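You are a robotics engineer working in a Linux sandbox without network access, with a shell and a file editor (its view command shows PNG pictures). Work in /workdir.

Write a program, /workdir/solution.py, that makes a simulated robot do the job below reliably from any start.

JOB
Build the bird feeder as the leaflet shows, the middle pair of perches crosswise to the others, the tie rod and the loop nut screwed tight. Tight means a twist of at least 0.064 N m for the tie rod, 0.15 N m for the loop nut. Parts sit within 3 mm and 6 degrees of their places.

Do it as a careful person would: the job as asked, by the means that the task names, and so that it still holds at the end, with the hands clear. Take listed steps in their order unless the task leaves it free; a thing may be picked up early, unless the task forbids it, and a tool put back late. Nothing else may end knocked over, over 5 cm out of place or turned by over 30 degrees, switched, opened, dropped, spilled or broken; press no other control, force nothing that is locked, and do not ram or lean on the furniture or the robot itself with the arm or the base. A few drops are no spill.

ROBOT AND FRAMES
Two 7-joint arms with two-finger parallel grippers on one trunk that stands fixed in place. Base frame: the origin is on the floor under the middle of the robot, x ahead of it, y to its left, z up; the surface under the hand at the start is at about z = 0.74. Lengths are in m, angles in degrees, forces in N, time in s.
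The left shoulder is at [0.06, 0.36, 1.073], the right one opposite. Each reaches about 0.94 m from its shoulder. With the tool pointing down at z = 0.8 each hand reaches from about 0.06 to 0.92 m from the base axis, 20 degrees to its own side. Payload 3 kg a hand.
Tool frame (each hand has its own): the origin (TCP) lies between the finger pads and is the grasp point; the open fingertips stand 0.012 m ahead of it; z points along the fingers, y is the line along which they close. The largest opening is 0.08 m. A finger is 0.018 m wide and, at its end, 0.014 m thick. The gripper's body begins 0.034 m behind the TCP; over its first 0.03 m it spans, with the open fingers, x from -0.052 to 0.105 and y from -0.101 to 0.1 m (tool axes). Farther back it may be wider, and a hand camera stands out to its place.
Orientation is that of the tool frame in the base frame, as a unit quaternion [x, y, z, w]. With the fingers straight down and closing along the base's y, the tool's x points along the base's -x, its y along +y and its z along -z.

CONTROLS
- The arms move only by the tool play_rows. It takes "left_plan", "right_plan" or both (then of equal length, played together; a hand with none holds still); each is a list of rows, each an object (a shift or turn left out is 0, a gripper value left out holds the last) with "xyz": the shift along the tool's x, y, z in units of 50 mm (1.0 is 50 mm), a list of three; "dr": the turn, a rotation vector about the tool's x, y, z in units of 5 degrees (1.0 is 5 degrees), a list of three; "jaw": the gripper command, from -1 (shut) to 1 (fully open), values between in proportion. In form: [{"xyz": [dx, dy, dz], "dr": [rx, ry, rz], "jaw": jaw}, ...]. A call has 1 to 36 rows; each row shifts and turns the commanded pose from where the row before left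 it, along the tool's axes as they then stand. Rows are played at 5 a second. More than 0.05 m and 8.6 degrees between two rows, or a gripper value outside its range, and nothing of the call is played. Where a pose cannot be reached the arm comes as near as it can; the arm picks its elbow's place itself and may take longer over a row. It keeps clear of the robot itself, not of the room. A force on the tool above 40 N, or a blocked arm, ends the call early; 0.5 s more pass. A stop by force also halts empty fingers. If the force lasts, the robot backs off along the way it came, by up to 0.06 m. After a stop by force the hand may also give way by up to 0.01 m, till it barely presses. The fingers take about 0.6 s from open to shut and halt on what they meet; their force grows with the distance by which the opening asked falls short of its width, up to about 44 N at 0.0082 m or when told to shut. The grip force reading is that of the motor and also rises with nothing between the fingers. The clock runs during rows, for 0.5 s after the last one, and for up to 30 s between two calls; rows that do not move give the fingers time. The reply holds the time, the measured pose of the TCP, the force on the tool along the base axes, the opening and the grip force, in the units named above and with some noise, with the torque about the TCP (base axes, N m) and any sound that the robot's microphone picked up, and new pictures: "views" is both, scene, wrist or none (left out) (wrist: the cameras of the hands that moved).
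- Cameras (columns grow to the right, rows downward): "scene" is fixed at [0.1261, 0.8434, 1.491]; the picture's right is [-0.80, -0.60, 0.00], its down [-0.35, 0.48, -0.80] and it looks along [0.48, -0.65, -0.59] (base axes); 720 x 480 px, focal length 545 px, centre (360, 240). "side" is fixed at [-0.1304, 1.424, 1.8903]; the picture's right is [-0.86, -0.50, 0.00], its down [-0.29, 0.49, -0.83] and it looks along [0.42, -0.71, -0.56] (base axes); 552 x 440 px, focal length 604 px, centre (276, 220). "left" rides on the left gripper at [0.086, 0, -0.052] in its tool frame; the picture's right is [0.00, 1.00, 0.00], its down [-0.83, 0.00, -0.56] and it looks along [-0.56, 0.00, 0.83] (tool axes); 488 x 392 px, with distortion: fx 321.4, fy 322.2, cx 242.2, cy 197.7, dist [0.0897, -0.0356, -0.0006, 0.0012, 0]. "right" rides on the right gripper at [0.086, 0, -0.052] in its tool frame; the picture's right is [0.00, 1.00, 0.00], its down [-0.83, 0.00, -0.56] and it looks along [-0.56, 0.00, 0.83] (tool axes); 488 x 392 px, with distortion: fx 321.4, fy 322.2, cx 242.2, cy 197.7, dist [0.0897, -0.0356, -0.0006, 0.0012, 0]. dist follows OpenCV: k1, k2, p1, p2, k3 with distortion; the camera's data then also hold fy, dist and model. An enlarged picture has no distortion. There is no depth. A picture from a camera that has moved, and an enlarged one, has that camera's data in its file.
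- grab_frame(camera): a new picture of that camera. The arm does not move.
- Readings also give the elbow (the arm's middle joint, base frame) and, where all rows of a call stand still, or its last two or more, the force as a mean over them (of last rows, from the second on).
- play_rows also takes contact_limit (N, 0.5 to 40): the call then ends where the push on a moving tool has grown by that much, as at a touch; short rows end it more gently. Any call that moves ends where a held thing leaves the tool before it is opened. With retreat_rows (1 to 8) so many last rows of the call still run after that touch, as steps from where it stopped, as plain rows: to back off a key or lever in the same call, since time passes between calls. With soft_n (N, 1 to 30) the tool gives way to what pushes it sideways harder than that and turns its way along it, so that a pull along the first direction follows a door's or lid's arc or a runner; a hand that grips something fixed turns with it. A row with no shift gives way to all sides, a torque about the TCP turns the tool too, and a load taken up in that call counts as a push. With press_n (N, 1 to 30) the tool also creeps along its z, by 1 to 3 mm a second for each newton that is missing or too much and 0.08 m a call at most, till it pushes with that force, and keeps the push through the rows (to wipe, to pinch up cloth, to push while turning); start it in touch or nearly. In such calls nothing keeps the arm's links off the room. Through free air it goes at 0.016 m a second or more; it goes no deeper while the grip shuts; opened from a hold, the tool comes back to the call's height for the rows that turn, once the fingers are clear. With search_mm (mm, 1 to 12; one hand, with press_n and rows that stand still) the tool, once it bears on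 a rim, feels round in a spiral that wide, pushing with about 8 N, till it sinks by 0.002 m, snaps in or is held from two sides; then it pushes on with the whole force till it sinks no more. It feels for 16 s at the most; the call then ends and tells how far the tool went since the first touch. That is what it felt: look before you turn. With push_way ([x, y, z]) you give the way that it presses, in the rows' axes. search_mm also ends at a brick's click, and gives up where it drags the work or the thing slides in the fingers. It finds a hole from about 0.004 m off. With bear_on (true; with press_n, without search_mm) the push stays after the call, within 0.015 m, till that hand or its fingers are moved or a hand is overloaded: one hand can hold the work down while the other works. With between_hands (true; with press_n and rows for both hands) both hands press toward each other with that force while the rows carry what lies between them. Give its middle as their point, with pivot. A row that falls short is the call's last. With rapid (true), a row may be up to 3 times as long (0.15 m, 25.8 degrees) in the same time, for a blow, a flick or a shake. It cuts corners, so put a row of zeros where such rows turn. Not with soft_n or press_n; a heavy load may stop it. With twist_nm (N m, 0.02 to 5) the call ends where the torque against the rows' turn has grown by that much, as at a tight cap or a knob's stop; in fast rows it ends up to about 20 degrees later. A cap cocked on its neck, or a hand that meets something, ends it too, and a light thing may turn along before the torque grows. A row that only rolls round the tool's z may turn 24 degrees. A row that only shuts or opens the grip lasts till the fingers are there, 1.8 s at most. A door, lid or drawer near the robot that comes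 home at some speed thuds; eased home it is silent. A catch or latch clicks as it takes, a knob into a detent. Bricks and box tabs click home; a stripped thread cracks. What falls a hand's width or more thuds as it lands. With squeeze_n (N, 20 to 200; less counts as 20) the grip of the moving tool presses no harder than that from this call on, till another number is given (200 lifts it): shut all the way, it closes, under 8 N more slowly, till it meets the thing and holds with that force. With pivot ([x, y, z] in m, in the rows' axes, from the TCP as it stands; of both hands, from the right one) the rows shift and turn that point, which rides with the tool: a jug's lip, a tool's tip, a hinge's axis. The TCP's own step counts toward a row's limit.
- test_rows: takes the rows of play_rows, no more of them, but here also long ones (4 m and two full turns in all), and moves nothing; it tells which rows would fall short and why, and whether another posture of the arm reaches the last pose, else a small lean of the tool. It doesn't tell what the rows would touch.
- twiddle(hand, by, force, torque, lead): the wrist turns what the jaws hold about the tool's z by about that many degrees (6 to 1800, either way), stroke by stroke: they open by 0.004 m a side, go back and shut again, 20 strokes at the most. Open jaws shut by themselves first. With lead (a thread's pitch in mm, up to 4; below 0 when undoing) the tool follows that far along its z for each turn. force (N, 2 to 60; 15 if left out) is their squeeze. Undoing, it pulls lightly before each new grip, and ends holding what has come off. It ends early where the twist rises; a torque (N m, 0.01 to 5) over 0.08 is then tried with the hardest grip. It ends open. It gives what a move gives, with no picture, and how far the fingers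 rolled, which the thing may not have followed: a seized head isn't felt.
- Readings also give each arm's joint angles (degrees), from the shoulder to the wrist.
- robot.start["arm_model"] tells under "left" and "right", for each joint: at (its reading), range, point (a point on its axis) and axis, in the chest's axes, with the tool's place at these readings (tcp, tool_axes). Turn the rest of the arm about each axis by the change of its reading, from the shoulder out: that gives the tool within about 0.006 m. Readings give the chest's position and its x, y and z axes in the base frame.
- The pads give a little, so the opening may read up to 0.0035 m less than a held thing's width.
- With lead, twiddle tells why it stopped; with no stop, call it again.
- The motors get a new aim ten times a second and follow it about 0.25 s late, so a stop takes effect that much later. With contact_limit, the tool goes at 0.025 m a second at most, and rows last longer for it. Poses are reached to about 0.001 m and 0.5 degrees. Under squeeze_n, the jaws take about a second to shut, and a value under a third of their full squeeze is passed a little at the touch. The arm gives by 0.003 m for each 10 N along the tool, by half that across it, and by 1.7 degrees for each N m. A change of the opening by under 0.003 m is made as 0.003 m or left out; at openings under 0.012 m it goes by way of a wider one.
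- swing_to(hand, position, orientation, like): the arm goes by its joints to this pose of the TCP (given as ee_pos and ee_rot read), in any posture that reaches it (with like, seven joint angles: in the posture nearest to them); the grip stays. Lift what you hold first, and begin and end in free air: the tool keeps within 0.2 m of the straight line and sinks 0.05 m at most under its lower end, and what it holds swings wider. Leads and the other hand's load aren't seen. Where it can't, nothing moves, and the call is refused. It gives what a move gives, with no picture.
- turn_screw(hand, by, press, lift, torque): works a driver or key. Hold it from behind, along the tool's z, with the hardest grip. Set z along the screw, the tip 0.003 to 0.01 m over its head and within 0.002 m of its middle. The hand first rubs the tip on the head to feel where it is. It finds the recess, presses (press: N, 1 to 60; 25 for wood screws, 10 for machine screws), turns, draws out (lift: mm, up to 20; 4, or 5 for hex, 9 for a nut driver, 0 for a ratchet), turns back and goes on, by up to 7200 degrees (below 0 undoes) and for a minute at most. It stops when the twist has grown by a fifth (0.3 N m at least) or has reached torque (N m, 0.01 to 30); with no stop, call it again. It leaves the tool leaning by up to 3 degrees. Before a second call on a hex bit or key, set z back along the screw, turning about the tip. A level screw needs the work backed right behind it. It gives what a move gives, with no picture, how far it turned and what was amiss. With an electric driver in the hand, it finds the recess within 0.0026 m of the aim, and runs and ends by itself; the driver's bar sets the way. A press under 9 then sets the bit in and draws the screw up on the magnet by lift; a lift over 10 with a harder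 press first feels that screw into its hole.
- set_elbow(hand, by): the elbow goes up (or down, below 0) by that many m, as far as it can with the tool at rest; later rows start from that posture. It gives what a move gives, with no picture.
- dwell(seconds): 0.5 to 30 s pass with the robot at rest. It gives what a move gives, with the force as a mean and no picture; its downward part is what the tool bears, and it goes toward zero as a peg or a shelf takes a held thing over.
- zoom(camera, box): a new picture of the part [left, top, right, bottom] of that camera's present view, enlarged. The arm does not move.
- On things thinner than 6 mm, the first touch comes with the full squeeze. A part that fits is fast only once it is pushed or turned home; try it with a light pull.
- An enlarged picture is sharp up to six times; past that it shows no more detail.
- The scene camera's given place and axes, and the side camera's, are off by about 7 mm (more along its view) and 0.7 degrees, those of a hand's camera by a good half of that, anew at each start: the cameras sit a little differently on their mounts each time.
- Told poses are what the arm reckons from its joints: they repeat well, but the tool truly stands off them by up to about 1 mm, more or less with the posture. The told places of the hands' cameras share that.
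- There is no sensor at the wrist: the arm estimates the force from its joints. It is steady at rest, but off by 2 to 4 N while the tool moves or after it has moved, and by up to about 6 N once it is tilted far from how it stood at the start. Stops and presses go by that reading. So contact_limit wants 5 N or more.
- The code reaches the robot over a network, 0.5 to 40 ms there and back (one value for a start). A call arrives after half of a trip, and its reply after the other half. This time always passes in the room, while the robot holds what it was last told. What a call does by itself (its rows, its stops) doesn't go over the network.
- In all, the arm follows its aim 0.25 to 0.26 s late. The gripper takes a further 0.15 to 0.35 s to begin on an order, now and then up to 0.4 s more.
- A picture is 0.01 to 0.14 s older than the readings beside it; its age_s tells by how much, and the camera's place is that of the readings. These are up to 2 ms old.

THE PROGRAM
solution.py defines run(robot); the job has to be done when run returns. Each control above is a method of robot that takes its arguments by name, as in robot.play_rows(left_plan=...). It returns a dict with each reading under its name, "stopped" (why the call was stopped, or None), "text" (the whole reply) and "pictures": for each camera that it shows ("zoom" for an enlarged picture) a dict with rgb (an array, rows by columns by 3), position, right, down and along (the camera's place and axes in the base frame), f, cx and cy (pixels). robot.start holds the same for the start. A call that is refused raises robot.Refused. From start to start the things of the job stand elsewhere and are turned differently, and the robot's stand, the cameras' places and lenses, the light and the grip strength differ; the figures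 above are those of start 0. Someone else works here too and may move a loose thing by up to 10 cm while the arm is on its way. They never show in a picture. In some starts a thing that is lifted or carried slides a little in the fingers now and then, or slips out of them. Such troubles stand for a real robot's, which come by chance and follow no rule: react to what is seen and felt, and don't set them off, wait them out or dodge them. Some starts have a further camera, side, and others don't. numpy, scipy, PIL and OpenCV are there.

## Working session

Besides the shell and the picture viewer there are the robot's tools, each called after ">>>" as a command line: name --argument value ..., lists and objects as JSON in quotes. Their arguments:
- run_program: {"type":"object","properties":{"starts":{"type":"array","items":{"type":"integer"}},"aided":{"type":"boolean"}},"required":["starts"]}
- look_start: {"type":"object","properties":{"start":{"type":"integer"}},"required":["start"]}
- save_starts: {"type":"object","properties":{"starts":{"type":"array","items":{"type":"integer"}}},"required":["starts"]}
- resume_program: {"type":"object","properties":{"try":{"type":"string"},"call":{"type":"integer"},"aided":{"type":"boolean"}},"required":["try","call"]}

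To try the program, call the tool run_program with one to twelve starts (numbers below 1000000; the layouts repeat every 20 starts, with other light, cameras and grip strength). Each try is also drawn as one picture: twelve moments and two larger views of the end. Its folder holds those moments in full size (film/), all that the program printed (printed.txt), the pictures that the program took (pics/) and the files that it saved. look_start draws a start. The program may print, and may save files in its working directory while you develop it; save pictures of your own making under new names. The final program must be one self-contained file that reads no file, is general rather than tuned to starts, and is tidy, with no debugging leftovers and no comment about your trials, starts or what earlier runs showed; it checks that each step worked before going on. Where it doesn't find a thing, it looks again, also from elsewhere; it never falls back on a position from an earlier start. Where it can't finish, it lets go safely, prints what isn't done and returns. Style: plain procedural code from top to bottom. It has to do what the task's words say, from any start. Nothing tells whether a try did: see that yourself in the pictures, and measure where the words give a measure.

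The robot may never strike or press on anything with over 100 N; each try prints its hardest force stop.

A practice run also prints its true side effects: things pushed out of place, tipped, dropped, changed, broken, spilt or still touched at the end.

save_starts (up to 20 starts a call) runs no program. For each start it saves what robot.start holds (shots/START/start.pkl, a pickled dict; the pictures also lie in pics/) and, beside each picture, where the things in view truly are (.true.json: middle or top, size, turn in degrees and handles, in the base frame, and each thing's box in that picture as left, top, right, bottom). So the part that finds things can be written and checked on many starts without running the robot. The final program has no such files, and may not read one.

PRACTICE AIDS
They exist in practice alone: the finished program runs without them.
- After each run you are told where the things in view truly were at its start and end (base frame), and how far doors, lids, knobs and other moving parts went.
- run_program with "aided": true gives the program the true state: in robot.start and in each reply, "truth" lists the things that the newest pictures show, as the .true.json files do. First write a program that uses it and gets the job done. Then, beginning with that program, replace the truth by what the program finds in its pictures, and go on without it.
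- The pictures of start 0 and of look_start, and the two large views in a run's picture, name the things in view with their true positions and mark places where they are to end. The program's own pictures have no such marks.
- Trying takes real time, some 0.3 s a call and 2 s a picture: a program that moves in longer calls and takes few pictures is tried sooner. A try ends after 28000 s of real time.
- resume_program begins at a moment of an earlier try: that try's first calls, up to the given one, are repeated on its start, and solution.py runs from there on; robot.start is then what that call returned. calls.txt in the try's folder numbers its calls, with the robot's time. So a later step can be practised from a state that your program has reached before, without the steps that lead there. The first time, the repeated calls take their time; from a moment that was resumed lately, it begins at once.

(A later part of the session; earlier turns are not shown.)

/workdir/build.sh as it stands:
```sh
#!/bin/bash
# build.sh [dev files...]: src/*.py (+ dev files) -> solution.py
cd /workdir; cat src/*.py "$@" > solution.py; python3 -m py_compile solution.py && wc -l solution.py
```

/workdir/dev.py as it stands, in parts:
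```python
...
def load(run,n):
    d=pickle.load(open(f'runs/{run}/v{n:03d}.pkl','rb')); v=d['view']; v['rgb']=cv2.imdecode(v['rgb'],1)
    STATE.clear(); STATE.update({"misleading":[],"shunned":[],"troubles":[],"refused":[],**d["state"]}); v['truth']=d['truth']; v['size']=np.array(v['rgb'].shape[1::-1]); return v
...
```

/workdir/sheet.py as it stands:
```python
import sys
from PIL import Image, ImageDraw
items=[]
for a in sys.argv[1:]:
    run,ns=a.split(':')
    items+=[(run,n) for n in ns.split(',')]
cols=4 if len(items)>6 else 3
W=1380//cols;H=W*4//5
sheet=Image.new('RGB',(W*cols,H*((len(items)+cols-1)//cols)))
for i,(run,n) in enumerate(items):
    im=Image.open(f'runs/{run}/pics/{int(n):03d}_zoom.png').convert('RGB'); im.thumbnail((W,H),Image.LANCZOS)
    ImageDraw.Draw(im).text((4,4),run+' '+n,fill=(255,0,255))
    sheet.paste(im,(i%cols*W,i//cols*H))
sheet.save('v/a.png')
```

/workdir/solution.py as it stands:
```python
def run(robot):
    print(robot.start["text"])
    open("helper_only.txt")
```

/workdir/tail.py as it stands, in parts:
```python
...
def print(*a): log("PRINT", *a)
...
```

```bash
cd /workdir && ./build.sh && md5sum solution.py && awk 'NR>680{printf "%s:%s%s ", $1, substr($4,1,2), ($4=="zoom"?"":"("sprintf("%.1f",$2-p)")")} {p=$2}' runs/046_start609/calls.txt; echo; echo; awk 'NR>665{printf "%s:%s%s ", $1, substr($4,1,2), ($4=="zoom"?"":"("sprintf("%.1f",$2-p)")")} {p=$2}' runs/046_start605/calls.txt; echo; cat runs/046_start609/pics/133_zoom.json | head -c 600; python3 - <<'EOF'
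import glob,json
for s in (600,602,608):
    fs=sorted(glob.glob(f'/workdir/runs/046_start{s}/pics/*zoom.json'),key=lambda p:int(p.split('/')[-1].split('_')[0]))
    print(s,[f.split('/')[-1].split('_')[0] for f in fs][30:150])
EOF
```

```text
2645 solution.py
4270bffba4c8655a0b8feac723a547c2  solution.py
681:sw(2.2) 682:sw(1.6) 683:pl(1.8) 684:zo 685:zo 686:zo 687:pl(3.2) 688:pl(1.4) 689:pl(1.1) 690:pl(1.2) 691:pl(0.9) 692:pl(0.9) 693:pl(1.2) 694:pl(0.9) 695:pl(1.0) 696:pl(0.9) 697:pl(1.1) 698:pl(0.8) 699:pl(0.7) 700:pl(1.0) 701:pl(0.9) 702:pl(0.9) 703:pl(0.8) 704:pl(0.9) 705:pl(0.8) 706:pl(0.7) 707:pl(1.2) 708:pl(1.7) 709:pl(1.7) 710:zo 711:sw(3.0) 712:pl(1.9) 713:zo 714:pl(4.2) 715:sw(1.4) 716:zo 717:pl(1.6) 718:pl(2.7) 719:pl(1.6) 720:pl(2.5) 721:zo 722:pl(2.5) 723:sw(2.6) 724:sw(1.9) 725:sw(2.2) 726:sw(3.2) 727:sw(1.5) 728:zo 729:zo 730:pl(1.3) 731:pl(2.2) 732:pl(0.7) 733:pl(1.8) 734:pl(0.9) 735:pl(2.9) 736:sw(2.9) 737:zo 738:sw(1.4) 739:sw(1.3) 740:sw(1.3) 741:sw(1.3) 742:sw(2.1) 743:sw(2.2) 744:pl(1.8) 745:zo 746:zo 747:pl(2.5) 748:pl(1.9) 749:pl(0.9) 750:pl(0.8) 751:pl(0.7) 752:pl(1.0) 753:pl(0.7) 754:pl(1.2) 755:pl(1.0) 756:pl(1.3) 757:pl(1.3) 758:pl(0.7) 759:pl(7.4) 760:pl(0.7) 761:pl(0.8) 762:pl(0.7) 763:pl(0.7) 764:zo 765:pl(1.1) 766:pl(1.6) 767:pl(2.1) 768:pl(2.4) 769:pl(0.7) 770:pl(3.9) 771:pl(0.8) 772:pl(1.1) 773:pl(2.2) 774:pl(2.5) 775:pl(0.7) 776:pl(5.2) 777:pl(0.7) 778:pl(1.2) 779:pl(2.1) 780:pl(2.1) 781:pl(0.8) 782:pl(3.7) 783:pl(0.8) 784:pl(1.1) 785:pl(2.1) 786:pl(2.0) 787:pl(0.7) 788:pl(3.9) 789:pl(0.8) 790:pl(1.1) 791:pl(2.2) 792:pl(2.1) 793:pl(0.7) 794:pl(3.8) 795:pl(0.7) 796:pl(1.2) 797:pl(2.2) 798:pl(2.1) 799:zo 800:pl(12.8) 801:pl(2.4) 802:pl(0.7) 803:zo 804:pl(3.1) 805:pl(3.2) 806:pl(0.7) 807:pl(1.2) 808:pl(2.1) 809:pl(2.2) 810:zo 811:pl(13.8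) 812:pl(2.4) 813:pl(0.7) 814:zo 815:pl(2.6) 816:pl(2.8) 817:pl(1.1) 818:pl(2.1) 819:pl(2.0) 820:zo 821:pl(11.3) 822:pl(2.3) 823:pl(0.8) 824:zo 825:pl(2.4) 826:pl(1.2) 827:pl(1.1) 828:pl(0.8) 829:pl(0.7) 830:pl(2.4) 831:zo 832:pl(11.0) 833:pl(2.3) 834:pl(0.8) 835:zo 836:pl(3.5) 837:pl(2.7) 838:zo 839:sw(2.4) 

666:pl(2.6) 667:zo 668:sw(2.2) 669:sw(1.2) 670:sw(1.6) 671:pl(1.7) 672:zo 673:zo 674:zo 675:pl(2.5) 676:pl(1.2) 677:pl(1.1) 678:pl(0.9) 679:pl(1.0) 680:pl(1.1) 681:pl(1.1) 682:pl(1.0) 683:pl(0.9) 684:pl(1.1) 685:pl(1.1) 686:pl(0.7) 687:pl(0.8) 688:pl(0.9) 689:pl(0.9) 690:pl(0.9) 691:pl(1.0) 692:pl(0.9) 693:pl(0.7) 694:pl(1.4) 695:pl(1.1) 696:pl(1.7) 697:pl(1.8) 698:zo 699:sw(2.5) 700:pl(1.6) 701:zo 702:pl(4.4) 703:sw(1.7) 704:zo 705:pl(3.4) 706:pl(2.5) 707:pl(1.3) 708:pl(2.6) 709:zo 710:pl(3.2) 711:sw(1.5) 712:sw(1.6) 713:sw(1.5) 714:sw(1.5) 715:sw(2.6) 716:zo 717:zo 718:pl(5.1) 719:pl(2.2) 720:pl(0.7) 721:pl(0.7) 722:pl(0.8) 723:pl(1.7) 724:pl(1.1) 725:pl(2.9) 726:sw(2.6) 727:zo 728:sw(1.7) 729:sw(1.2) 730:sw(1.2) 731:pl(1.8) 732:zo 733:zo 734:pl(2.4) 735:pl(1.9) 736:pl(1.0) 737:pl(0.7) 738:pl(0.9) 739:pl(1.0) 740:pl(0.7) 741:pl(1.3) 742:pl(0.9) 743:pl(1.3) 744:pl(1.3) 745:pl(0.8) 746:pl(6.9) 747:pl(0.7) 748:pl(1.5) 749:pl(0.7) 750:pl(0.8) 751:zo 752:pl(1.1) 753:pl(2.4) 754:pl(0.9) 755:pl(2.1) 756:pl(1.9) 757:pl(0.8) 758:pl(3.5) 759:pl(0.7) 760:pl(1.2) 761:pl(2.1) 762:pl(1.9) 763:pl(0.8) 764:pl(4.1) 765:pl(0.7) 766:pl(1.2) 767:pl(2.1) 768:pl(1.9) 769:pl(0.7) 770:pl(5.0) 771:pl(0.7) 772:pl(1.1) 773:pl(2.2) 774:pl(1.7) 775:pl(0.7) 776:pl(3.7) 777:pl(0.8) 778:pl(1.1) 779:pl(2.1) 780:pl(1.8) 781:pl(0.7) 782:pl(3.5) 783:pl(0.8) 784:pl(1.1) 785:pl(2.1) 786:pl(1.7) 787:zo 788:pl(12.0) 789:pl(2.3) 790:pl(0.7) 791:zo 792:pl(2.6) 793:pl(3.2) 794:pl(0.7) 795:pl(1.3) 796:pl(2.2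) 797:pl(1.7) 798:zo 799:pl(13.2) 800:pl(2.3) 801:pl(0.7) 802:zo 803:pl(3.2) 804:pl(4.2) 805:pl(1.3) 806:pl(0.8) 807:pl(2.1) 808:pl(1.9) 809:zo 810:pl(14.5) 811:pl(2.3) 812:pl(0.7) 813:zo 814:pl(3.0) 815:pl(2.6) 816:zo 817:sw(3.1) 
{"position": [0.3963, 0.081, 1.0652], "right": [0.9074, 0.4203, -0.0006], "down": [0.3488, -0.7522, 0.559], "along": [0.2345, -0.5075, -0.8292], "f": 596.8, "cx": 242.5, "cy": 356.9, "age_s": 0.043}600 ['160', '164', '167', '171', '176', '187', '192', '197', '201', '202', '226', '229', '233', '239', '243', '244', '248', '259', '263', '269', '277', '289', '290', '292', '293', '305', '306', '310', '315', '323', '328', '334', '343', '344', '346', '347', '358', '359', '364', '367', '372', '376', '377', '381', '383', '394', '398', '400', '402', '405', '409', '412', '419', '429', '430', '433', '444', '448', '452', '460', '465', '466', '468', '469', '480', '481', '487', '492', '501', '506', '513', '521', '522', '524', '525', '527', '528', '539', '540', '545', '548', '553', '558', '559', '562', '574', '577', '581', '586', '592', '593', '596', '598', '609', '614', '617', '622', '627', '628', '630', '631', '642', '643', '647', '651', '654', '656', '660', '663', '668', '682', '686', '693', '703', '704', '706', '707', '709', '710', '722']
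602 ['145', '153', '161', '171', '186', '190', '194', '198', '201', '210', '215', '216', '240', '244', '246', '251', '254', '260', '268', '269', '272', '284', '288', '294', '301', '312', '313', '315', '316', '327', '328', '331', '335', '343', '353', '354', '356', '357', '359', '360', '371', '372', '376', '379', '385', '391', '392', '395', '397', '409', '412', '415', '420', '424', '425', '429', '440', '444', '447', '452', '457', '458', '460', '461', '472', '473', '477', '482', '490', '495', '503', '513', '514', '516', '517', '528', '529', '534', '537', '544', '549', '550', '553', '555', '566', '569', '572', '578', '582', '583', '586', '588', '599', '603', '607', '615', '623', '624', '626', '627', '629', '630', '641', '642', '647', '649', '652', '657', '667', '671', '676', '683', '684', '686', '687', '689', '690', '701', '702', '707']
608 ['150', '154', '157', '160', '166', '171', '172', '196', '200', '204', '209', '215', '216', '219', '231', '235', '242', '248', '259', '260', '262', '263', '274', '275', '279', '282', '288', '300', '301', '303', '304', '306', '307', '319', '320', '325', '328', '337', '339', '343', '346', '352', '358', '359', '362', '364', '376', '381', '386', '395', '401', '402', '405', '407', '419', '422', '425', '433', '442', '443', '445', '446', '457', '458', '463', '469', '479', '484', '493', '501', '502', '504', '505', '516', '517', '523', '526', '531', '535', '536', '539', '541', '553', '556', '559', '565', '570', '571', '574', '585', '590', '593', '598', '612', '615', '623', '629', '630', '632', '633', '644', '645', '650', '653', '659', '665', '666', '676', '677', '689', '691', '694', '698', '708', '713', '719', '725', '726', '728', '729']
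```

```bash
cd /workdir && ls runs/046_start609/pics/*.png | xargs -n1 basename | cut -d_ -f1 | sort -n | tail -10 | tr '\n' ','; python3 sheet.py 046_start600:539,540 046_start602:528,529 046_start608:196 046_start609:$(ls runs/046_start609/pics/*.png | xargs -n1 basename | cut -d_ -f1 | sort -n | tail -7 | paste -sd,); python3 - <<'EOF'
import glob,json
fs=sorted(glob.glob(f'/workdir/runs/046_start609/pics/*zoom.json'),key=lambda p:int(p.split('/')[-1].split('_')[0]))
for f in fs[-10:]: print(f[-14:],json.load(open(f))['position'])
EOF
```

```text
818,854,858,865,869,875,880,887,891,894,/818_zoom.json [0.4735, -0.0689, 1.1238]
/854_zoom.json [0.3911, 0.0827, 1.1142]
/858_zoom.json [0.4262, 0.0928, 1.1141]
/865_zoom.json [0.3906, 0.082, 1.1136]
/869_zoom.json [0.4252, 0.0926, 1.1132]
/875_zoom.json [0.3586, -0.0355, 1.1146]
/880_zoom.json [0.3477, -0.002, 1.1145]
/887_zoom.json [0.3501, 0.0314, 1.1126]
/891_zoom.json [0.3666, 0.0621, 1.1128]
/894_zoom.json [0.3679, 0.0628, 1.1934]
```

View /workdir/v/a.png

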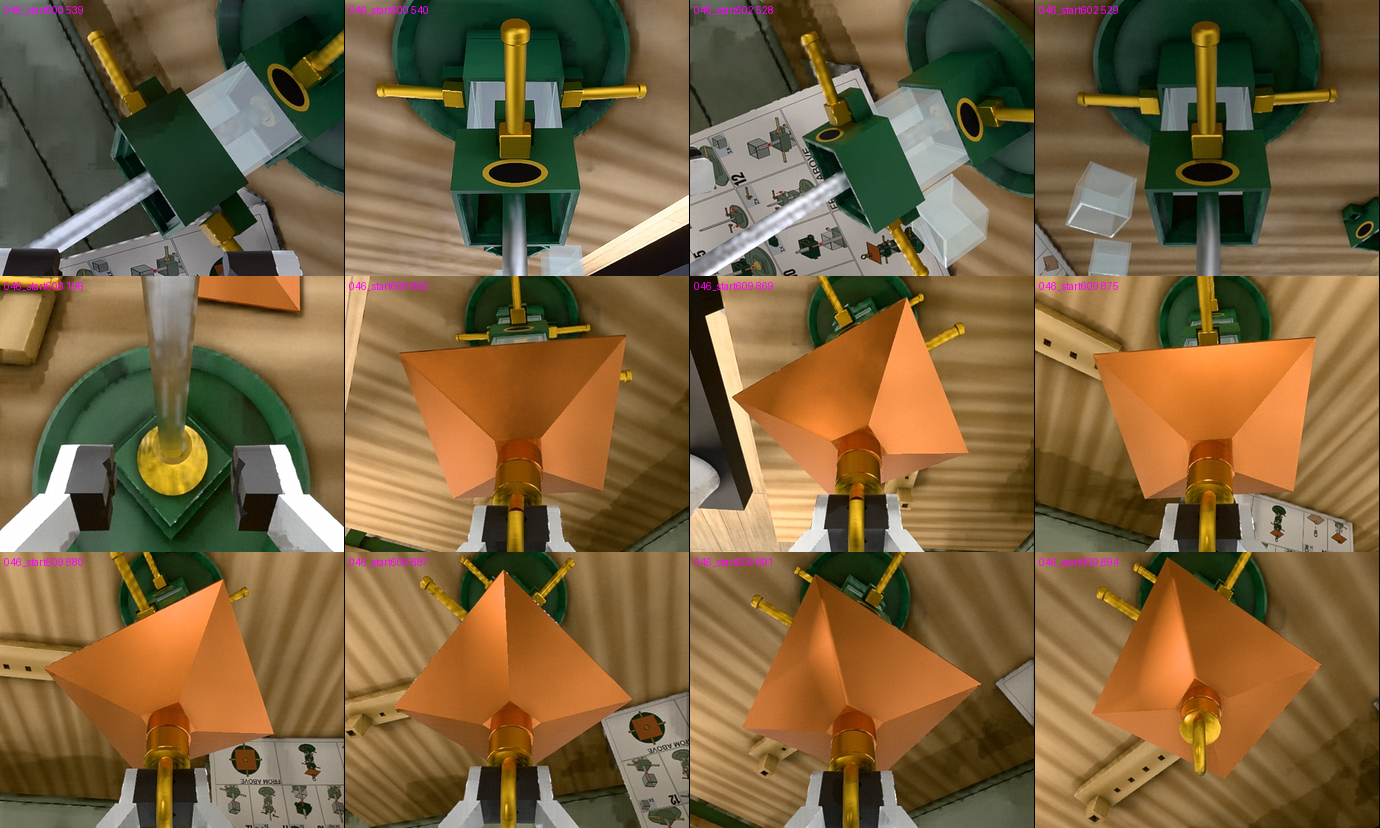

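>>> run_program --starts '[610,611,612,613,614,615,616,617,618,619]'

```text
start 610: the program ran to its end; ended at 1690 s after 1052 calls; force stops 0; side effects: none; picture: runs/048_start610/film.png
truly, at the start (base frame, m): feeder dish middle [0.49, 0.061, 0.75], turned -2.0 degrees; seed cone middle [0.495, 0.337, 0.754], turned -92.0 degrees; port block middle [0.63, 0.315, 0.759], turned 71.0 degrees; perch middle [0.624, -0.005, 0.746], turned 156.0 degrees; perch middle [0.707, -0.125, 0.761], turned -177.0 degrees; seed tube middle [0.618, 0.492, 0.765], turned 63.0 degrees; port block middle [0.499, 0.431, 0.759], turned 91.0 degrees; perch middle [0.745, -0.164, 0.757], turned -141.0 degrees; perch middle [0.703, -0.218, 0.761], turned -164.0 degrees; seed tube middle [0.482, 0.25, 0.765], turned 156.0 degrees; port block middle [0.72, 0.15, 0.759], turned -175.0 degrees; perch middle [0.713, -0.252, 0.761], turned -164.0 degrees; perch middle [0.723, -0.287, 0.761], turned -164.0 degrees; seed tube middle [0.743, 0.352, 0.765], turned -158.0 degrees; feeder roof middle [0.542, -0.209, 0.76], turned -165.0 degrees; tie rod middle [0.758, -0.325, 0.888], turned -74.0 degrees
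truly, at the end (base frame, m): feeder dish middle [0.488, 0.065, 0.75], turned 159.0 degrees; seed cone middle [0.487, 0.065, 0.774], turned -39.0 degrees; port block middle [0.488, 0.066, 0.852], turned 68.0 degrees; perch middle [0.511, 0.122, 0.843], turned 68.0 degrees; perch middle [0.545, 0.043, 0.921], turned -21.0 degrees; seed tube middle [0.487, 0.065, 0.969], turned -21.0 degrees; port block middle [0.488, 0.065, 0.93], turned 159.0 degrees; perch middle [0.431, 0.088, 0.765], turned 158.0 degrees; perch middle [0.545, 0.043, 0.765], turned -22.0 degrees; seed tube middle [0.488, 0.065, 0.891], turned 68.0 degrees; port block middle [0.488, 0.065, 0.774], turned -22.0 degrees; perch middle [0.465, 0.009, 0.843], turned -112.0 degrees; perch middle [0.431, 0.087, 0.921], turned 159.0 degrees; seed tube middle [0.488, 0.065, 0.813], turned 158.0 degrees; feeder roof middle [0.488, 0.065, 1.009], turned 159.0 degrees; tie rod middle [0.488, 0.065, 0.896], turned -50.0 degrees
Fitting the perch: the perch can't be fitted as it was held.
Fitting the perch: the perch can't be fitted as it was held.
Fitting the perch: the perch has slipped out of the fingers.
Fitting the perch: the fingers have missed the perch.
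The feeder is built.

start 611: the program ran to its end; ended at 1576 s after 998 calls; force stops 0; side effects: none; picture: runs/048_start611/film.png
truly, at the start (base frame, m): feeder dish middle [0.392, 0.119, 0.75], turned 83.0 degrees; seed cone middle [0.288, 0.567, 0.754], turned -43.0 degrees; port block middle [0.225, 0.253, 0.759], turned -103.0 degrees; perch middle [0.514, 0.213, 0.746], turned 148.0 degrees; perch middle [0.607, 0.03, 0.746], turned -26.0 degrees; seed tube middle [0.387, 0.42, 0.765], turned 129.0 degrees; port block middle [0.397, 0.285, 0.759], turned -5.0 degrees; perch middle [0.488, -0.097, 0.761], turned -180.0 degrees; perch middle [0.488, -0.133, 0.761], turned -180.0 degrees; seed tube middle [0.517, 0.299, 0.765], turned 171.0 degrees; port block middle [0.511, 0.462, 0.759], turned 114.0 degrees; perch middle [0.488, -0.169, 0.761], turned -180.0 degrees; perch middle [0.488, -0.205, 0.761], turned -180.0 degrees; seed tube middle [0.242, 0.397, 0.765], turned 44.0 degrees; feeder roof middle [0.317, -0.096, 0.76], turned -119.0 degrees; tie rod middle [0.51, -0.252, 0.888], turned -90.0 degrees
truly, at the end (base frame, m): feeder dish middle [0.391, 0.118, 0.75], turned -5.0 degrees; seed cone middle [0.391, 0.118, 0.774], turned -110.0 degrees; port block middle [0.391, 0.118, 0.774], turned -95.0 degrees; perch middle [0.33, 0.123, 0.921], turned 174.0 degrees; perch middle [0.385, 0.057, 0.765], turned -95.0 degrees; seed tube middle [0.391, 0.117, 0.969], turned 84.0 degrees; port block middle [0.391, 0.117, 0.93], turned 174.0 degrees; perch middle [0.396, 0.179, 0.765], turned 85.0 degrees; perch middle [0.451, 0.111, 0.843], turned -6.0 degrees; seed tube middle [0.39, 0.117, 0.891], turned -6.0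 degrees; port block middle [0.391, 0.117, 0.852], turned 174.0 degrees; perch middle [0.33, 0.123, 0.843], turned 174.0 degrees; perch middle [0.451, 0.11, 0.921], turned -6.0 degrees; seed tube middle [0.391, 0.118, 0.813], turned 84.0 degrees; feeder roof middle [0.391, 0.118, 1.009], turned 84.0 degrees; tie rod middle [0.391, 0.118, 0.896], turned 25.0 degrees
Trying another posture: the left arm finds no clear way
Trying another posture: the left arm finds no clear way
Fitting the block: the block has slipped out of the fingers.
Trying another posture: the left arm finds no clear way
Trying another posture: the left arm finds no clear way
Watching from elsewhere: the left arm finds no clear way
Fitting the roof: the fingers have missed the roof.
The feeder is built.

start 612: the program ran to its end; ended at 1491 s after 939 calls; force stops 0; side effects: none; picture: runs/048_start612/film.png
truly, at the start (base frame, m): feeder dish middle [0.413, 0.014, 0.75], turned -87.0 degrees; seed cone middle [0.407, 0.486, 0.754], turned 72.0 degrees; port block middle [0.368, 0.275, 0.759], turned 81.0 degrees; perch middle [0.603, 0.194, 0.746], turned 3.0 degrees; perch middle [0.637, -0.033, 0.761], turned 157.0 degrees; seed tube middle [0.345, 0.397, 0.765], turned -140.0 degrees; port block middle [0.498, 0.192, 0.759], turned 89.0 degrees; perch middle [0.623, -0.066, 0.761], turned 157.0 degrees; perch middle [0.609, -0.099, 0.761], turned 157.0 degrees; seed tube middle [0.579, 0.393, 0.765], turned 23.0 degrees; port block middle [0.68, 0.101, 0.759], turned -98.0 degrees; perch middle [0.595, -0.132, 0.761], turned 157.0 degrees; perch middle [0.58, -0.165, 0.761], turned 157.0 degrees; seed tube middle [0.609, 0.284, 0.765], turned -8.0 degrees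; feeder roof middle [0.407, -0.209, 0.76], turned 5.0 degrees; tie rod middle [0.582, -0.217, 0.888], turned -113.0 degrees
truly, at the end (base frame, m): feeder dish middle [0.415, 0.016, 0.75], turned 90.0 degrees; seed cone middle [0.414, 0.016, 0.774], turned -62.0 degrees; port block middle [0.415, 0.016, 0.774], turned 0.0 degrees; perch middle [0.414, 0.077, 0.843], turned 91.0 degrees; perch middle [0.476, 0.016, 0.765], turned 0.0 degrees; seed tube middle [0.415, 0.016, 0.969], turned -179.0 degrees; port block middle [0.415, 0.016, 0.93], turned -179.0 degrees; perch middle [0.354, 0.015, 0.765], turned -180.0 degrees; perch middle [0.416, -0.044, 0.843], turned -89.0 degrees; seed tube middle [0.415, 0.016, 0.813], turned -179.0 degrees; port block middle [0.415, 0.016, 0.852], turned -89.0 degrees; perch middle [0.476, 0.017, 0.921], turned 1.0 degrees; perch middle [0.354, 0.015, 0.921], turned -179.0 degrees; seed tube middle [0.415, 0.016, 0.891], turned 91.0 degrees; feeder roof middle [0.414, 0.016, 1.009], turned 1.0 degrees; tie rod middle [0.415, 0.016, 0.896], turned -120.0 degrees
Fitting the perch: the perch has slipped out of the fingers.
The feeder is built.

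start 613: the program ran to its end; ended at 1388 s after 889 calls; force stops 0; side effects: none; picture: runs/048_start613/film.png
truly, at the start (base frame, m): feeder dish middle [0.508, -0.05, 0.75], turned -100.0 degrees; seed cone middle [0.572, 0.119, 0.754], turned -52.0 degrees; port block middle [0.341, 0.034, 0.759], turned -84.0 degrees; perch middle [0.646, -0.068, 0.746], turned -64.0 degrees; perch middle [0.743, -0.272, 0.746], turned -70.0 degrees; seed tube middle [0.646, 0.132, 0.765], turned -165.0 degrees; port block middle [0.476, 0.184, 0.759], turned -77.0 degrees; perch middle [0.588, -0.294, 0.761], turned 175.0 degrees; perch middle [0.585, -0.33, 0.761], turned 175.0 degrees; seed tube middle [0.344, 0.408, 0.765], turned -94.0 degrees; port block middle [0.518, 0.305, 0.759], turned -166.0 degrees; perch middle [0.582, -0.366, 0.761], turned 175.0 degrees; perch middle [0.579, -0.402, 0.761], turned 175.0 degrees; seed tube middle [0.374, 0.152, 0.765], turned -113.0 degrees; feeder roof middle [0.442, -0.267, 0.76], turned 142.0 degrees; tie rod middle [0.598, -0.45, 0.888], turned -95.0 degrees
truly, at the end (base frame, m): feeder dish middle [0.512, -0.049, 0.75], turned -85.0 degrees; seed cone middle [0.512, -0.05, 0.774], turned -78.0 degrees; port block middle [0.511, -0.05, 0.93], turned -85.0 degrees; perch middle [0.518, -0.109, 0.765], turned -85.0 degrees; perch middle [0.517, -0.111, 0.921], turned -85.0 degrees; seed tube middle [0.512, -0.049, 0.813], turned -85.0 degrees; port block middle [0.512, -0.049, 0.852], turned 5.0 degrees; perch middle [0.507, 0.012, 0.765], turned 95.0 degrees; perch middle [0.573, -0.044, 0.843], turned 5.0 degrees; seed tube middle [0.512, -0.05, 0.969], turned -85.0 degrees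; port block middle [0.512, -0.049, 0.774], turned -85.0 degrees; perch middle [0.506, 0.01, 0.921], turned 95.0 degrees; perch middle [0.452, -0.055, 0.843], turned -175.0 degrees; seed tube middle [0.512, -0.05, 0.891], turned 95.0 degrees; feeder roof middle [0.512, -0.049, 1.009], turned 5.0 degrees; tie rod middle [0.512, -0.049, 0.896], turned 126.0 degrees
Watching from elsewhere: the left arm finds no clear way
Watching from elsewhere: the left arm finds no clear way
Fitting the perch: the perch doesn't go into its seat.
Fitting the perch: the perch has moved in the fingers, and leaves the arm no room.
The feeder is built.

start 614: the program ran to its end; ended at 1408 s after 896 calls; force stops 0; side effects: none; picture: runs/048_start614/film.png
truly, at the start (base frame, m): feeder dish middle [0.411, 0.108, 0.75], turned -90.0 degrees; seed cone middle [0.459, 0.414, 0.754], turned 23.0 degrees; port block middle [0.228, 0.089, 0.759], turned -67.0 degrees; perch middle [0.448, -0.018, 0.746], turned -158.0 degrees; perch middle [0.484, -0.134, 0.761], turned -172.0 degrees; seed tube middle [0.34, 0.417, 0.765], turned 127.0 degrees; port block middle [0.399, 0.267, 0.759], turned -115.0 degrees; perch middle [0.489, -0.17, 0.761], turned -172.0 degrees; perch middle [0.494, -0.206, 0.761], turned -172.0 degrees; seed tube middle [0.299, 0.276, 0.765], turned -51.0 degrees; port block middle [0.368, 0.572, 0.759], turned 119.0 degrees; perch middle [0.499, -0.241, 0.761], turned -172.0 degrees; perch middle [0.504, -0.277, 0.761], turned -172.0 degrees; seed tube middle [0.617, 0.424, 0.765], turned -155.0 degrees; feeder roof middle [0.315, -0.104, 0.76], turned 30.0 degrees; tie rod middle [0.533, -0.32, 0.888], turned -82.0 degrees
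truly, at the end (base frame, m): feeder dish middle [0.417, 0.109, 0.75], turned 161.0 degrees; seed cone middle [0.417, 0.109, 0.774], turned 19.0 degrees; port block middle [0.417, 0.109, 0.774], turned 160.0 degrees; perch middle [0.36, 0.131, 0.921], turned 158.0 degrees; perch middle [0.36, 0.13, 0.765], turned 160.0 degrees; seed tube middle [0.417, 0.109, 0.891], turned -112.0 degrees; port block middle [0.417, 0.109, 0.852], turned -111.0 degrees; perch middle [0.474, 0.088, 0.765], turned -20.0 degrees; perch middle [0.473, 0.087, 0.921], turned -22.0 degrees; seed tube middle [0.417, 0.109, 0.969], turned -112.0 degrees; port block middle [0.416, 0.109, 0.93], turned 158.0 degrees; perch middle [0.439, 0.165, 0.843], turned 69.0 degrees; perch middle [0.395, 0.052, 0.843], turned -111.0 degrees; seed tube middle [0.417, 0.109, 0.813], turned 69.0 degrees; feeder roof middle [0.417, 0.109, 1.009], turned 68.0 degrees; tie rod middle [0.417, 0.109, 0.896], turned -20.0 degrees
The feeder is built.

start 615: the program ran to its end; ended at 5408 s after 4057 calls; force stops 0; side effects: bf tube0 on the floor; picture: runs/048_start615/film.png
truly, at the start (base frame, m): feeder dish middle [0.609, 0.019, 0.75], turned 86.0 degrees; seed cone middle [0.698, 0.275, 0.754], turned -3.0 degrees; port block middle [0.43, -0.129, 0.759], turned -47.0 degrees; perch middle [0.392, 0.042, 0.746], turned 60.0 degrees; perch middle [0.793, -0.085, 0.746], turned -88.0 degrees; seed tube middle [0.409, 0.556, 0.765], turned 115.0 degrees; port block middle [0.395, 0.295, 0.759], turned 111.0 degrees; perch middle [0.538, -0.215, 0.746], turned 123.0 degrees; perch middle [0.629, -0.228, 0.761], turned 174.0 degrees; seed tube middle [0.541, 0.156, 0.765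], turned 43.0 degrees; port block middle [0.632, 0.476, 0.759], turned 16.0 degrees; perch middle [0.625, -0.264, 0.761], turned 174.0 degrees; perch middle [0.723, -0.392, 0.746], turned 113.0 degrees; seed tube middle [0.659, 0.146, 0.765], turned -94.0 degrees; feeder roof middle [0.426, -0.292, 0.76], turned 60.0 degrees; tie rod middle [0.638, -0.349, 0.888], turned -96.0 degrees
truly, at the end (base frame, m): feeder dish middle [0.61, 0.023, 0.75], turned -61.0 degrees; seed cone middle [0.611, 0.023, 0.774], turned 179.0 degrees; port block middle [0.611, 0.023, 0.93], turned -60.0 degrees; perch middle [0.642, -0.03, 0.765], turned -60.0 degrees; perch middle [0.58, 0.075, 0.765], turned 120.0 degrees; seed tube middle [0.339, 0.615, 0.025], turned -151.0 degrees; port block middle [0.611, 0.023, 0.852], turned -150.0 degrees; perch middle [0.641, -0.029, 0.921], turned -60.0 degrees; perch middle [0.58, 0.076, 0.921], turned 120.0 degrees; seed tube middle [0.611, 0.023, 0.891], turned 30.0 degrees; port block middle [0.611, 0.023, 0.774], turned -60.0 degrees; perch middle [0.558, -0.008, 0.843], turned -150.0 degrees; perch middle [0.664, 0.053, 0.843], turned 30.0 degrees; seed tube middle [0.611, 0.023, 0.813], turned -149.0 degrees; feeder roof middle [0.426, -0.292, 0.76], turned 60.0 degrees; tie rod middle [0.61, 0.023, 0.896], turned -31.0 degrees
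 posture: the left arm finds no clear way
Fitting the tube: no tube is to be seen.
Trying another posture: the left arm finds no clear way
Trying another posture: the left arm finds no clear way
Trying another posture: the left arm finds no clear way
Trying another posture: the left arm finds no clear way
Trying another posture: the left arm finds no clear way
Trying another posture: the left arm finds no clear way
Trying another posture: the left arm finds no clear way
Trying another posture: the left arm finds no clear way
Fitting the tube: no tube is to be seen.
Trying another posture: the left arm finds no clear way
Trying another posture: the left arm finds no clear way
Trying another posture: the left arm finds no clear way
Trying another posture: the left arm finds no clear way
Trying another posture: the left arm finds no clear way
Trying another posture: the left arm finds no clear way
Trying another posture: the left arm finds no clear way
Trying another posture: the left arm finds no clear way
Fitting the tube: no tube is to be seen.
Trying another posture: the left arm finds no clear way
Trying another posture: the left arm finds no clear way
Trying another posture: the left arm finds no clear way
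Trying another posture: the left arm finds no clear way
Trying another posture: the left arm finds no clear way
Trying another posture: the left arm finds no clear way
Trying another posture: the left arm finds no clear way
Trying another posture: the left arm finds no clear way
Trying another posture: the left arm finds no clear way
Trying another posture: the left arm finds no clear way
Trying another posture: the left arm finds no clear way
Trying another posture: the left arm finds no clear way
Trying another posture: the left arm finds no clear way
Trying another posture: the left arm finds no clear way
Trying another posture: the left arm finds no clear way
Trying another posture: the left arm finds no clear way
Trying another posture: the left arm finds no clear way
Trying another posture: the left arm finds no clear way
Fitting the tube: no tube can be had in a grip that fits.
Fitting the tube: no tube is to be seen.
Trying another posture: the left arm finds no clear way
Trying another posture: the left arm finds no clear way
Trying another posture: the left arm finds no clear way
Trying another posture: the left arm finds no clear way
Fitting the tube: no tube is to be seen.
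Stopped, as the tube can't be fitted. Not fitted: tube, roof, nut.

start 616: the program ran to its end; ended at 1422 s after 885 calls; force stops 0; side effects: none; picture: runs/048_start616/film.png
truly, at the start (base frame, m): feeder dish middle [0.618, 0.103, 0.75], turned -92.0 degrees; seed cone middle [0.493, 0.46, 0.754], turned 15.0 degrees; port block middle [0.461, 0.082, 0.759], turned 144.0 degrees; perch middle [0.809, 0.006, 0.746], turned 36.0 degrees; perch middle [0.63, -0.11, 0.761], turned 170.0 degrees; seed tube middle [0.533, 0.567, 0.765], turned -25.0 degrees; port block middle [0.527, 0.246, 0.759], turned 19.0 degrees; perch middle [0.624, -0.146, 0.761], turned 170.0 degrees; perch middle [0.618, -0.181, 0.761], turned 170.0 degrees; seed tube middle [0.641, 0.514, 0.765], turned 110.0 degrees; port block middle [0.463, 0.378, 0.759], turned -12.0 degrees; perch middle [0.612, -0.216, 0.761], turned 170.0 degrees; perch middle [0.606, -0.252, 0.761], turned 170.0 degrees; seed tube middle [0.613, 0.36, 0.765], turned -1.0 degrees; feeder roof middle [0.475, -0.105, 0.76], turned 114.0 degrees; tie rod middle [0.62, -0.302, 0.888], turned -100.0 degrees
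truly, at the end (base frame, m): feeder dish middle [0.619, 0.104, 0.75], turned 99.0 degrees; seed cone middle [0.619, 0.103, 0.774], turned -34.0 degrees; port block middle [0.619, 0.104, 0.774], turned 9.0 degrees; perch middle [0.559, 0.095, 0.921], turned -171.0 degrees; perch middle [0.559, 0.094, 0.765], turned -171.0 degrees; seed tube middle [0.619, 0.104, 0.969], turned -81.0 degrees; port block middle [0.619, 0.105, 0.93], turned 9.0 degrees; perch middle [0.679, 0.114, 0.765], turned 9.0 degrees; perch middle [0.609, 0.165, 0.843], turned 99.0 degrees; seed tube middle [0.618, 0.105, 0.891], turned -171.0 degrees; port block middle [0.618, 0.104, 0.852], turned -81.0 degrees; perch middle [0.679, 0.114, 0.921], turned 9.0 degrees; perch middle [0.627, 0.044, 0.843], turned -81.0 degrees; seed tube middle [0.618, 0.104, 0.813], turned 9.0 degrees; feeder roof middle [0.619, 0.104, 1.009], turned 99.0 degrees; tie rod middle [0.619, 0.104, 0.896], turned -81.0 degrees
The feeder is built.

start 617: the program ran to its end; ended at 1412 s after 891 calls; force stops 0; side effects: none; picture: runs/048_start617/film.png
truly, at the start (base frame, m): feeder dish middle [0.421, -0.109, 0.75], turned -177.0 degrees; seed cone middle [0.397, 0.386, 0.754], turned 115.0 degrees; port block middle [0.343, 0.273, 0.759], turned 71.0 degrees; perch middle [0.564, -0.006, 0.746], turned -17.0 degrees; perch middle [0.669, -0.073, 0.761], turned -155.0 degrees; seed tube middle [0.439, 0.177, 0.765], turned -101.0 degrees; port block middle [0.4, 0.081, 0.759], turned -177.0 degrees; perch middle [0.684, -0.105, 0.761], turned -155.0 degrees; perch middle [0.7, -0.138, 0.761], turned -155.0 degrees; seed tube middle [0.653, 0.269, 0.765], turned 2.0 degrees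; port block middle [0.623, 0.145, 0.759], turned -111.0 degrees; perch middle [0.715, -0.17, 0.761], turned -155.0 degrees; perch middle [0.731, -0.203, 0.761], turned -155.0 degrees; seed tube middle [0.659, 0.429, 0.765], turned 110.0 degrees; feeder roof middle [0.402, -0.307, 0.76], turned -178.0 degrees; tie rod middle [0.771, -0.235, 0.888], turned -65.0 degrees
truly, at the end (base frame, m): feeder dish middle [0.427, -0.112, 0.75], turned -171.0 degrees; seed cone middle [0.428, -0.112, 0.774], turned -179.0 degrees; port block middle [0.427, -0.112, 0.774], turned -171.0 degrees; perch middle [0.437, -0.173, 0.843], turned -81.0 degrees; perch middle [0.367, -0.121, 0.765], turned -171.0 degrees; seed tube middle [0.427, -0.112, 0.891], turned 99.0 degrees; port block middle [0.426, -0.112, 0.93], turned 9.0 degrees; perch middle [0.417, -0.052, 0.843], turned 99.0 degrees; perch middle [0.487, -0.102, 0.765], turned 9.0 degrees; seed tube middle [0.427, -0.112, 0.969], turned -81.0 degrees; port block middle [0.427, -0.113, 0.852], turned 99.0 degrees; perch middle [0.366, -0.121, 0.921], turned -171.0 degrees; perch middle [0.486, -0.103, 0.921], turned 9.0 degrees; seed tube middle [0.427, -0.112, 0.813], turned -171.0 degrees; feeder roof middle [0.427, -0.112, 1.009], turned -171.0 degrees; tie rod middle [0.427, -0.112, 0.896], turned 129.0 degrees
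Fitting the nut: the nut can't be fitted as it was held.
The feeder is built.

start 618: the program ran to its end; ended at 1349 s after 867 calls; force stops 0; side effects: none; picture: runs/048_start618/film.png
truly, at the start (base frame, m): feeder dish middle [0.511, 0.068, 0.75], turned -87.0 degrees; seed cone middle [0.63, 0.46, 0.754], turned 48.0 degrees; port block middle [0.368, 0.003, 0.759], turned -97.0 degrees; perch middle [0.672, -0.053, 0.746], turned 19.0 degrees; perch middle [0.55, -0.129, 0.75], turned -174.0 degrees; seed tube middle [0.401, 0.493, 0.765], turned -127.0 degrees; port block middle [0.367, 0.188, 0.759], turned 113.0 degrees; perch middle [0.622, -0.206, 0.761], turned -179.0 degrees; perch middle [0.622, -0.242, 0.761], turned -179.0 degrees; seed tube middle [0.537, 0.45, 0.765], turned -6.0 degrees; port block middle [0.489, 0.24, 0.759], turned 168.0 degrees; perch middle [0.469, -0.241, 0.746], turned -175.0 degrees; perch middle [0.554, -0.297, 0.746], turned 107.0 degrees; seed tube middle [0.468, 0.35, 0.765], turned -140.0 degrees; feeder roof middle [0.364, -0.144, 0.76], turned 178.0 degrees; tie rod middle [0.647, -0.361, 0.888], turned -89.0 degrees
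truly, at the end (base frame, m): feeder dish middle [0.504, 0.072, 0.75], turned -148.0 degrees; seed cone middle [0.505, 0.072, 0.774], turned 127.0 degrees; port block middle [0.505, 0.072, 0.93], turned 32.0 degrees; perch middle [0.454, 0.04, 0.921], turned -148.0 degrees; perch middle [0.557, 0.105, 0.921], turned 32.0 degrees; seed tube middle [0.505, 0.072, 0.969], turned -148.0 degrees; port block middle [0.505, 0.072, 0.852], turned 122.0 degrees; perch middle [0.557, 0.103, 0.765], turned 32.0 degrees; perch middle [0.452, 0.04, 0.765], turned -148.0 degrees; seed tube middle [0.505, 0.072, 0.813], turned -58.0 degrees; port block middle [0.505, 0.072, 0.774], turned -148.0 degrees; perch middle [0.537, 0.02, 0.843], turned -58.0 degrees; perch middle [0.472, 0.123, 0.843], turned 122.0 degrees; seed tube middle [0.505, 0.072, 0.891], turned -148.0 degrees; feeder roof middle [0.505, 0.071, 1.009], turned -148.0 degrees; tie rod middle [0.504, 0.072, 0.896], turned 92.0 degrees
Fitting the tube: the fingers have missed the tube.
The feeder is built.

start 619: the program ran to its end; ended at 1378 s after 879 calls; force stops 0; side effects: none; picture: runs/048_start619/film.png
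truly, at the start (base frame, m): feeder dish middle [0.401, 0.18, 0.75], turned -85.0 degrees; seed cone middle [0.593, 0.454, 0.754], turned -11.0 degrees; port block middle [0.476, 0.498, 0.759], turned -131.0 degrees; perch middle [0.334, 0.059, 0.746], turned 87.0 degrees; perch middle [0.449, -0.004, 0.746], turned 86.0 degrees; seed tube middle [0.674, 0.422, 0.765], turned 90.0 degrees; port block middle [0.507, 0.348, 0.759], turned -26.0 degrees; perch middle [0.653, -0.036, 0.761], turned -180.0 degrees; perch middle [0.653, -0.072, 0.761], turned -180.0 degrees; seed tube middle [0.581, 0.553, 0.765], turned -137.0 degrees; port block middle [0.625, 0.146, 0.759], turned -46.0 degrees; perch middle [0.653, -0.108, 0.761], turned -180.0 degrees; perch middle [0.653, -0.144, 0.761], turned -180.0 degrees; seed tube middle [0.389, 0.615, 0.765], turned -151.0 degrees; feeder roof middle [0.409, -0.34, 0.76], turned -9.0 degrees; tie rod middle [0.676, -0.191, 0.888], turned -90.0 degrees
truly, at the end (base frame, m): feeder dish middle [0.401, 0.192, 0.75], turned -68.0 degrees; seed cone middle [0.4, 0.192, 0.774], turned -48.0 degrees; port block middle [0.4, 0.191, 0.93], turned 23.0 degrees; perch middle [0.456, 0.215, 0.921], turned 23.0 degrees; perch middle [0.457, 0.214, 0.765], turned 22.0 degrees; seed tube middle [0.4, 0.192, 0.969], turned -67.0 degrees; port block middle [0.4, 0.191, 0.852], turned 112.0 degrees; perch middle [0.423, 0.134, 0.843], turned -68.0 degrees; perch middle [0.344, 0.169, 0.765], turned -158.0 degrees; seed tube middle [0.4, 0.191, 0.813], turned -68.0 degrees; port block middle [0.401, 0.192, 0.774], turned 22.0 degrees; perch middle [0.378, 0.247, 0.843], turned 112.0 degrees; perch middle [0.344, 0.168, 0.921], turned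 -157.0 degrees; seed tube middle [0.4, 0.191, 0.891], turned 22.0 degrees; feeder roof middle [0.4, 0.192, 1.009], turned 113.0 degrees; tie rod middle [0.401, 0.192, 0.896], turned 143.0 degrees
Watching from elsewhere: the left arm finds no clear way
The feeder is built.
```

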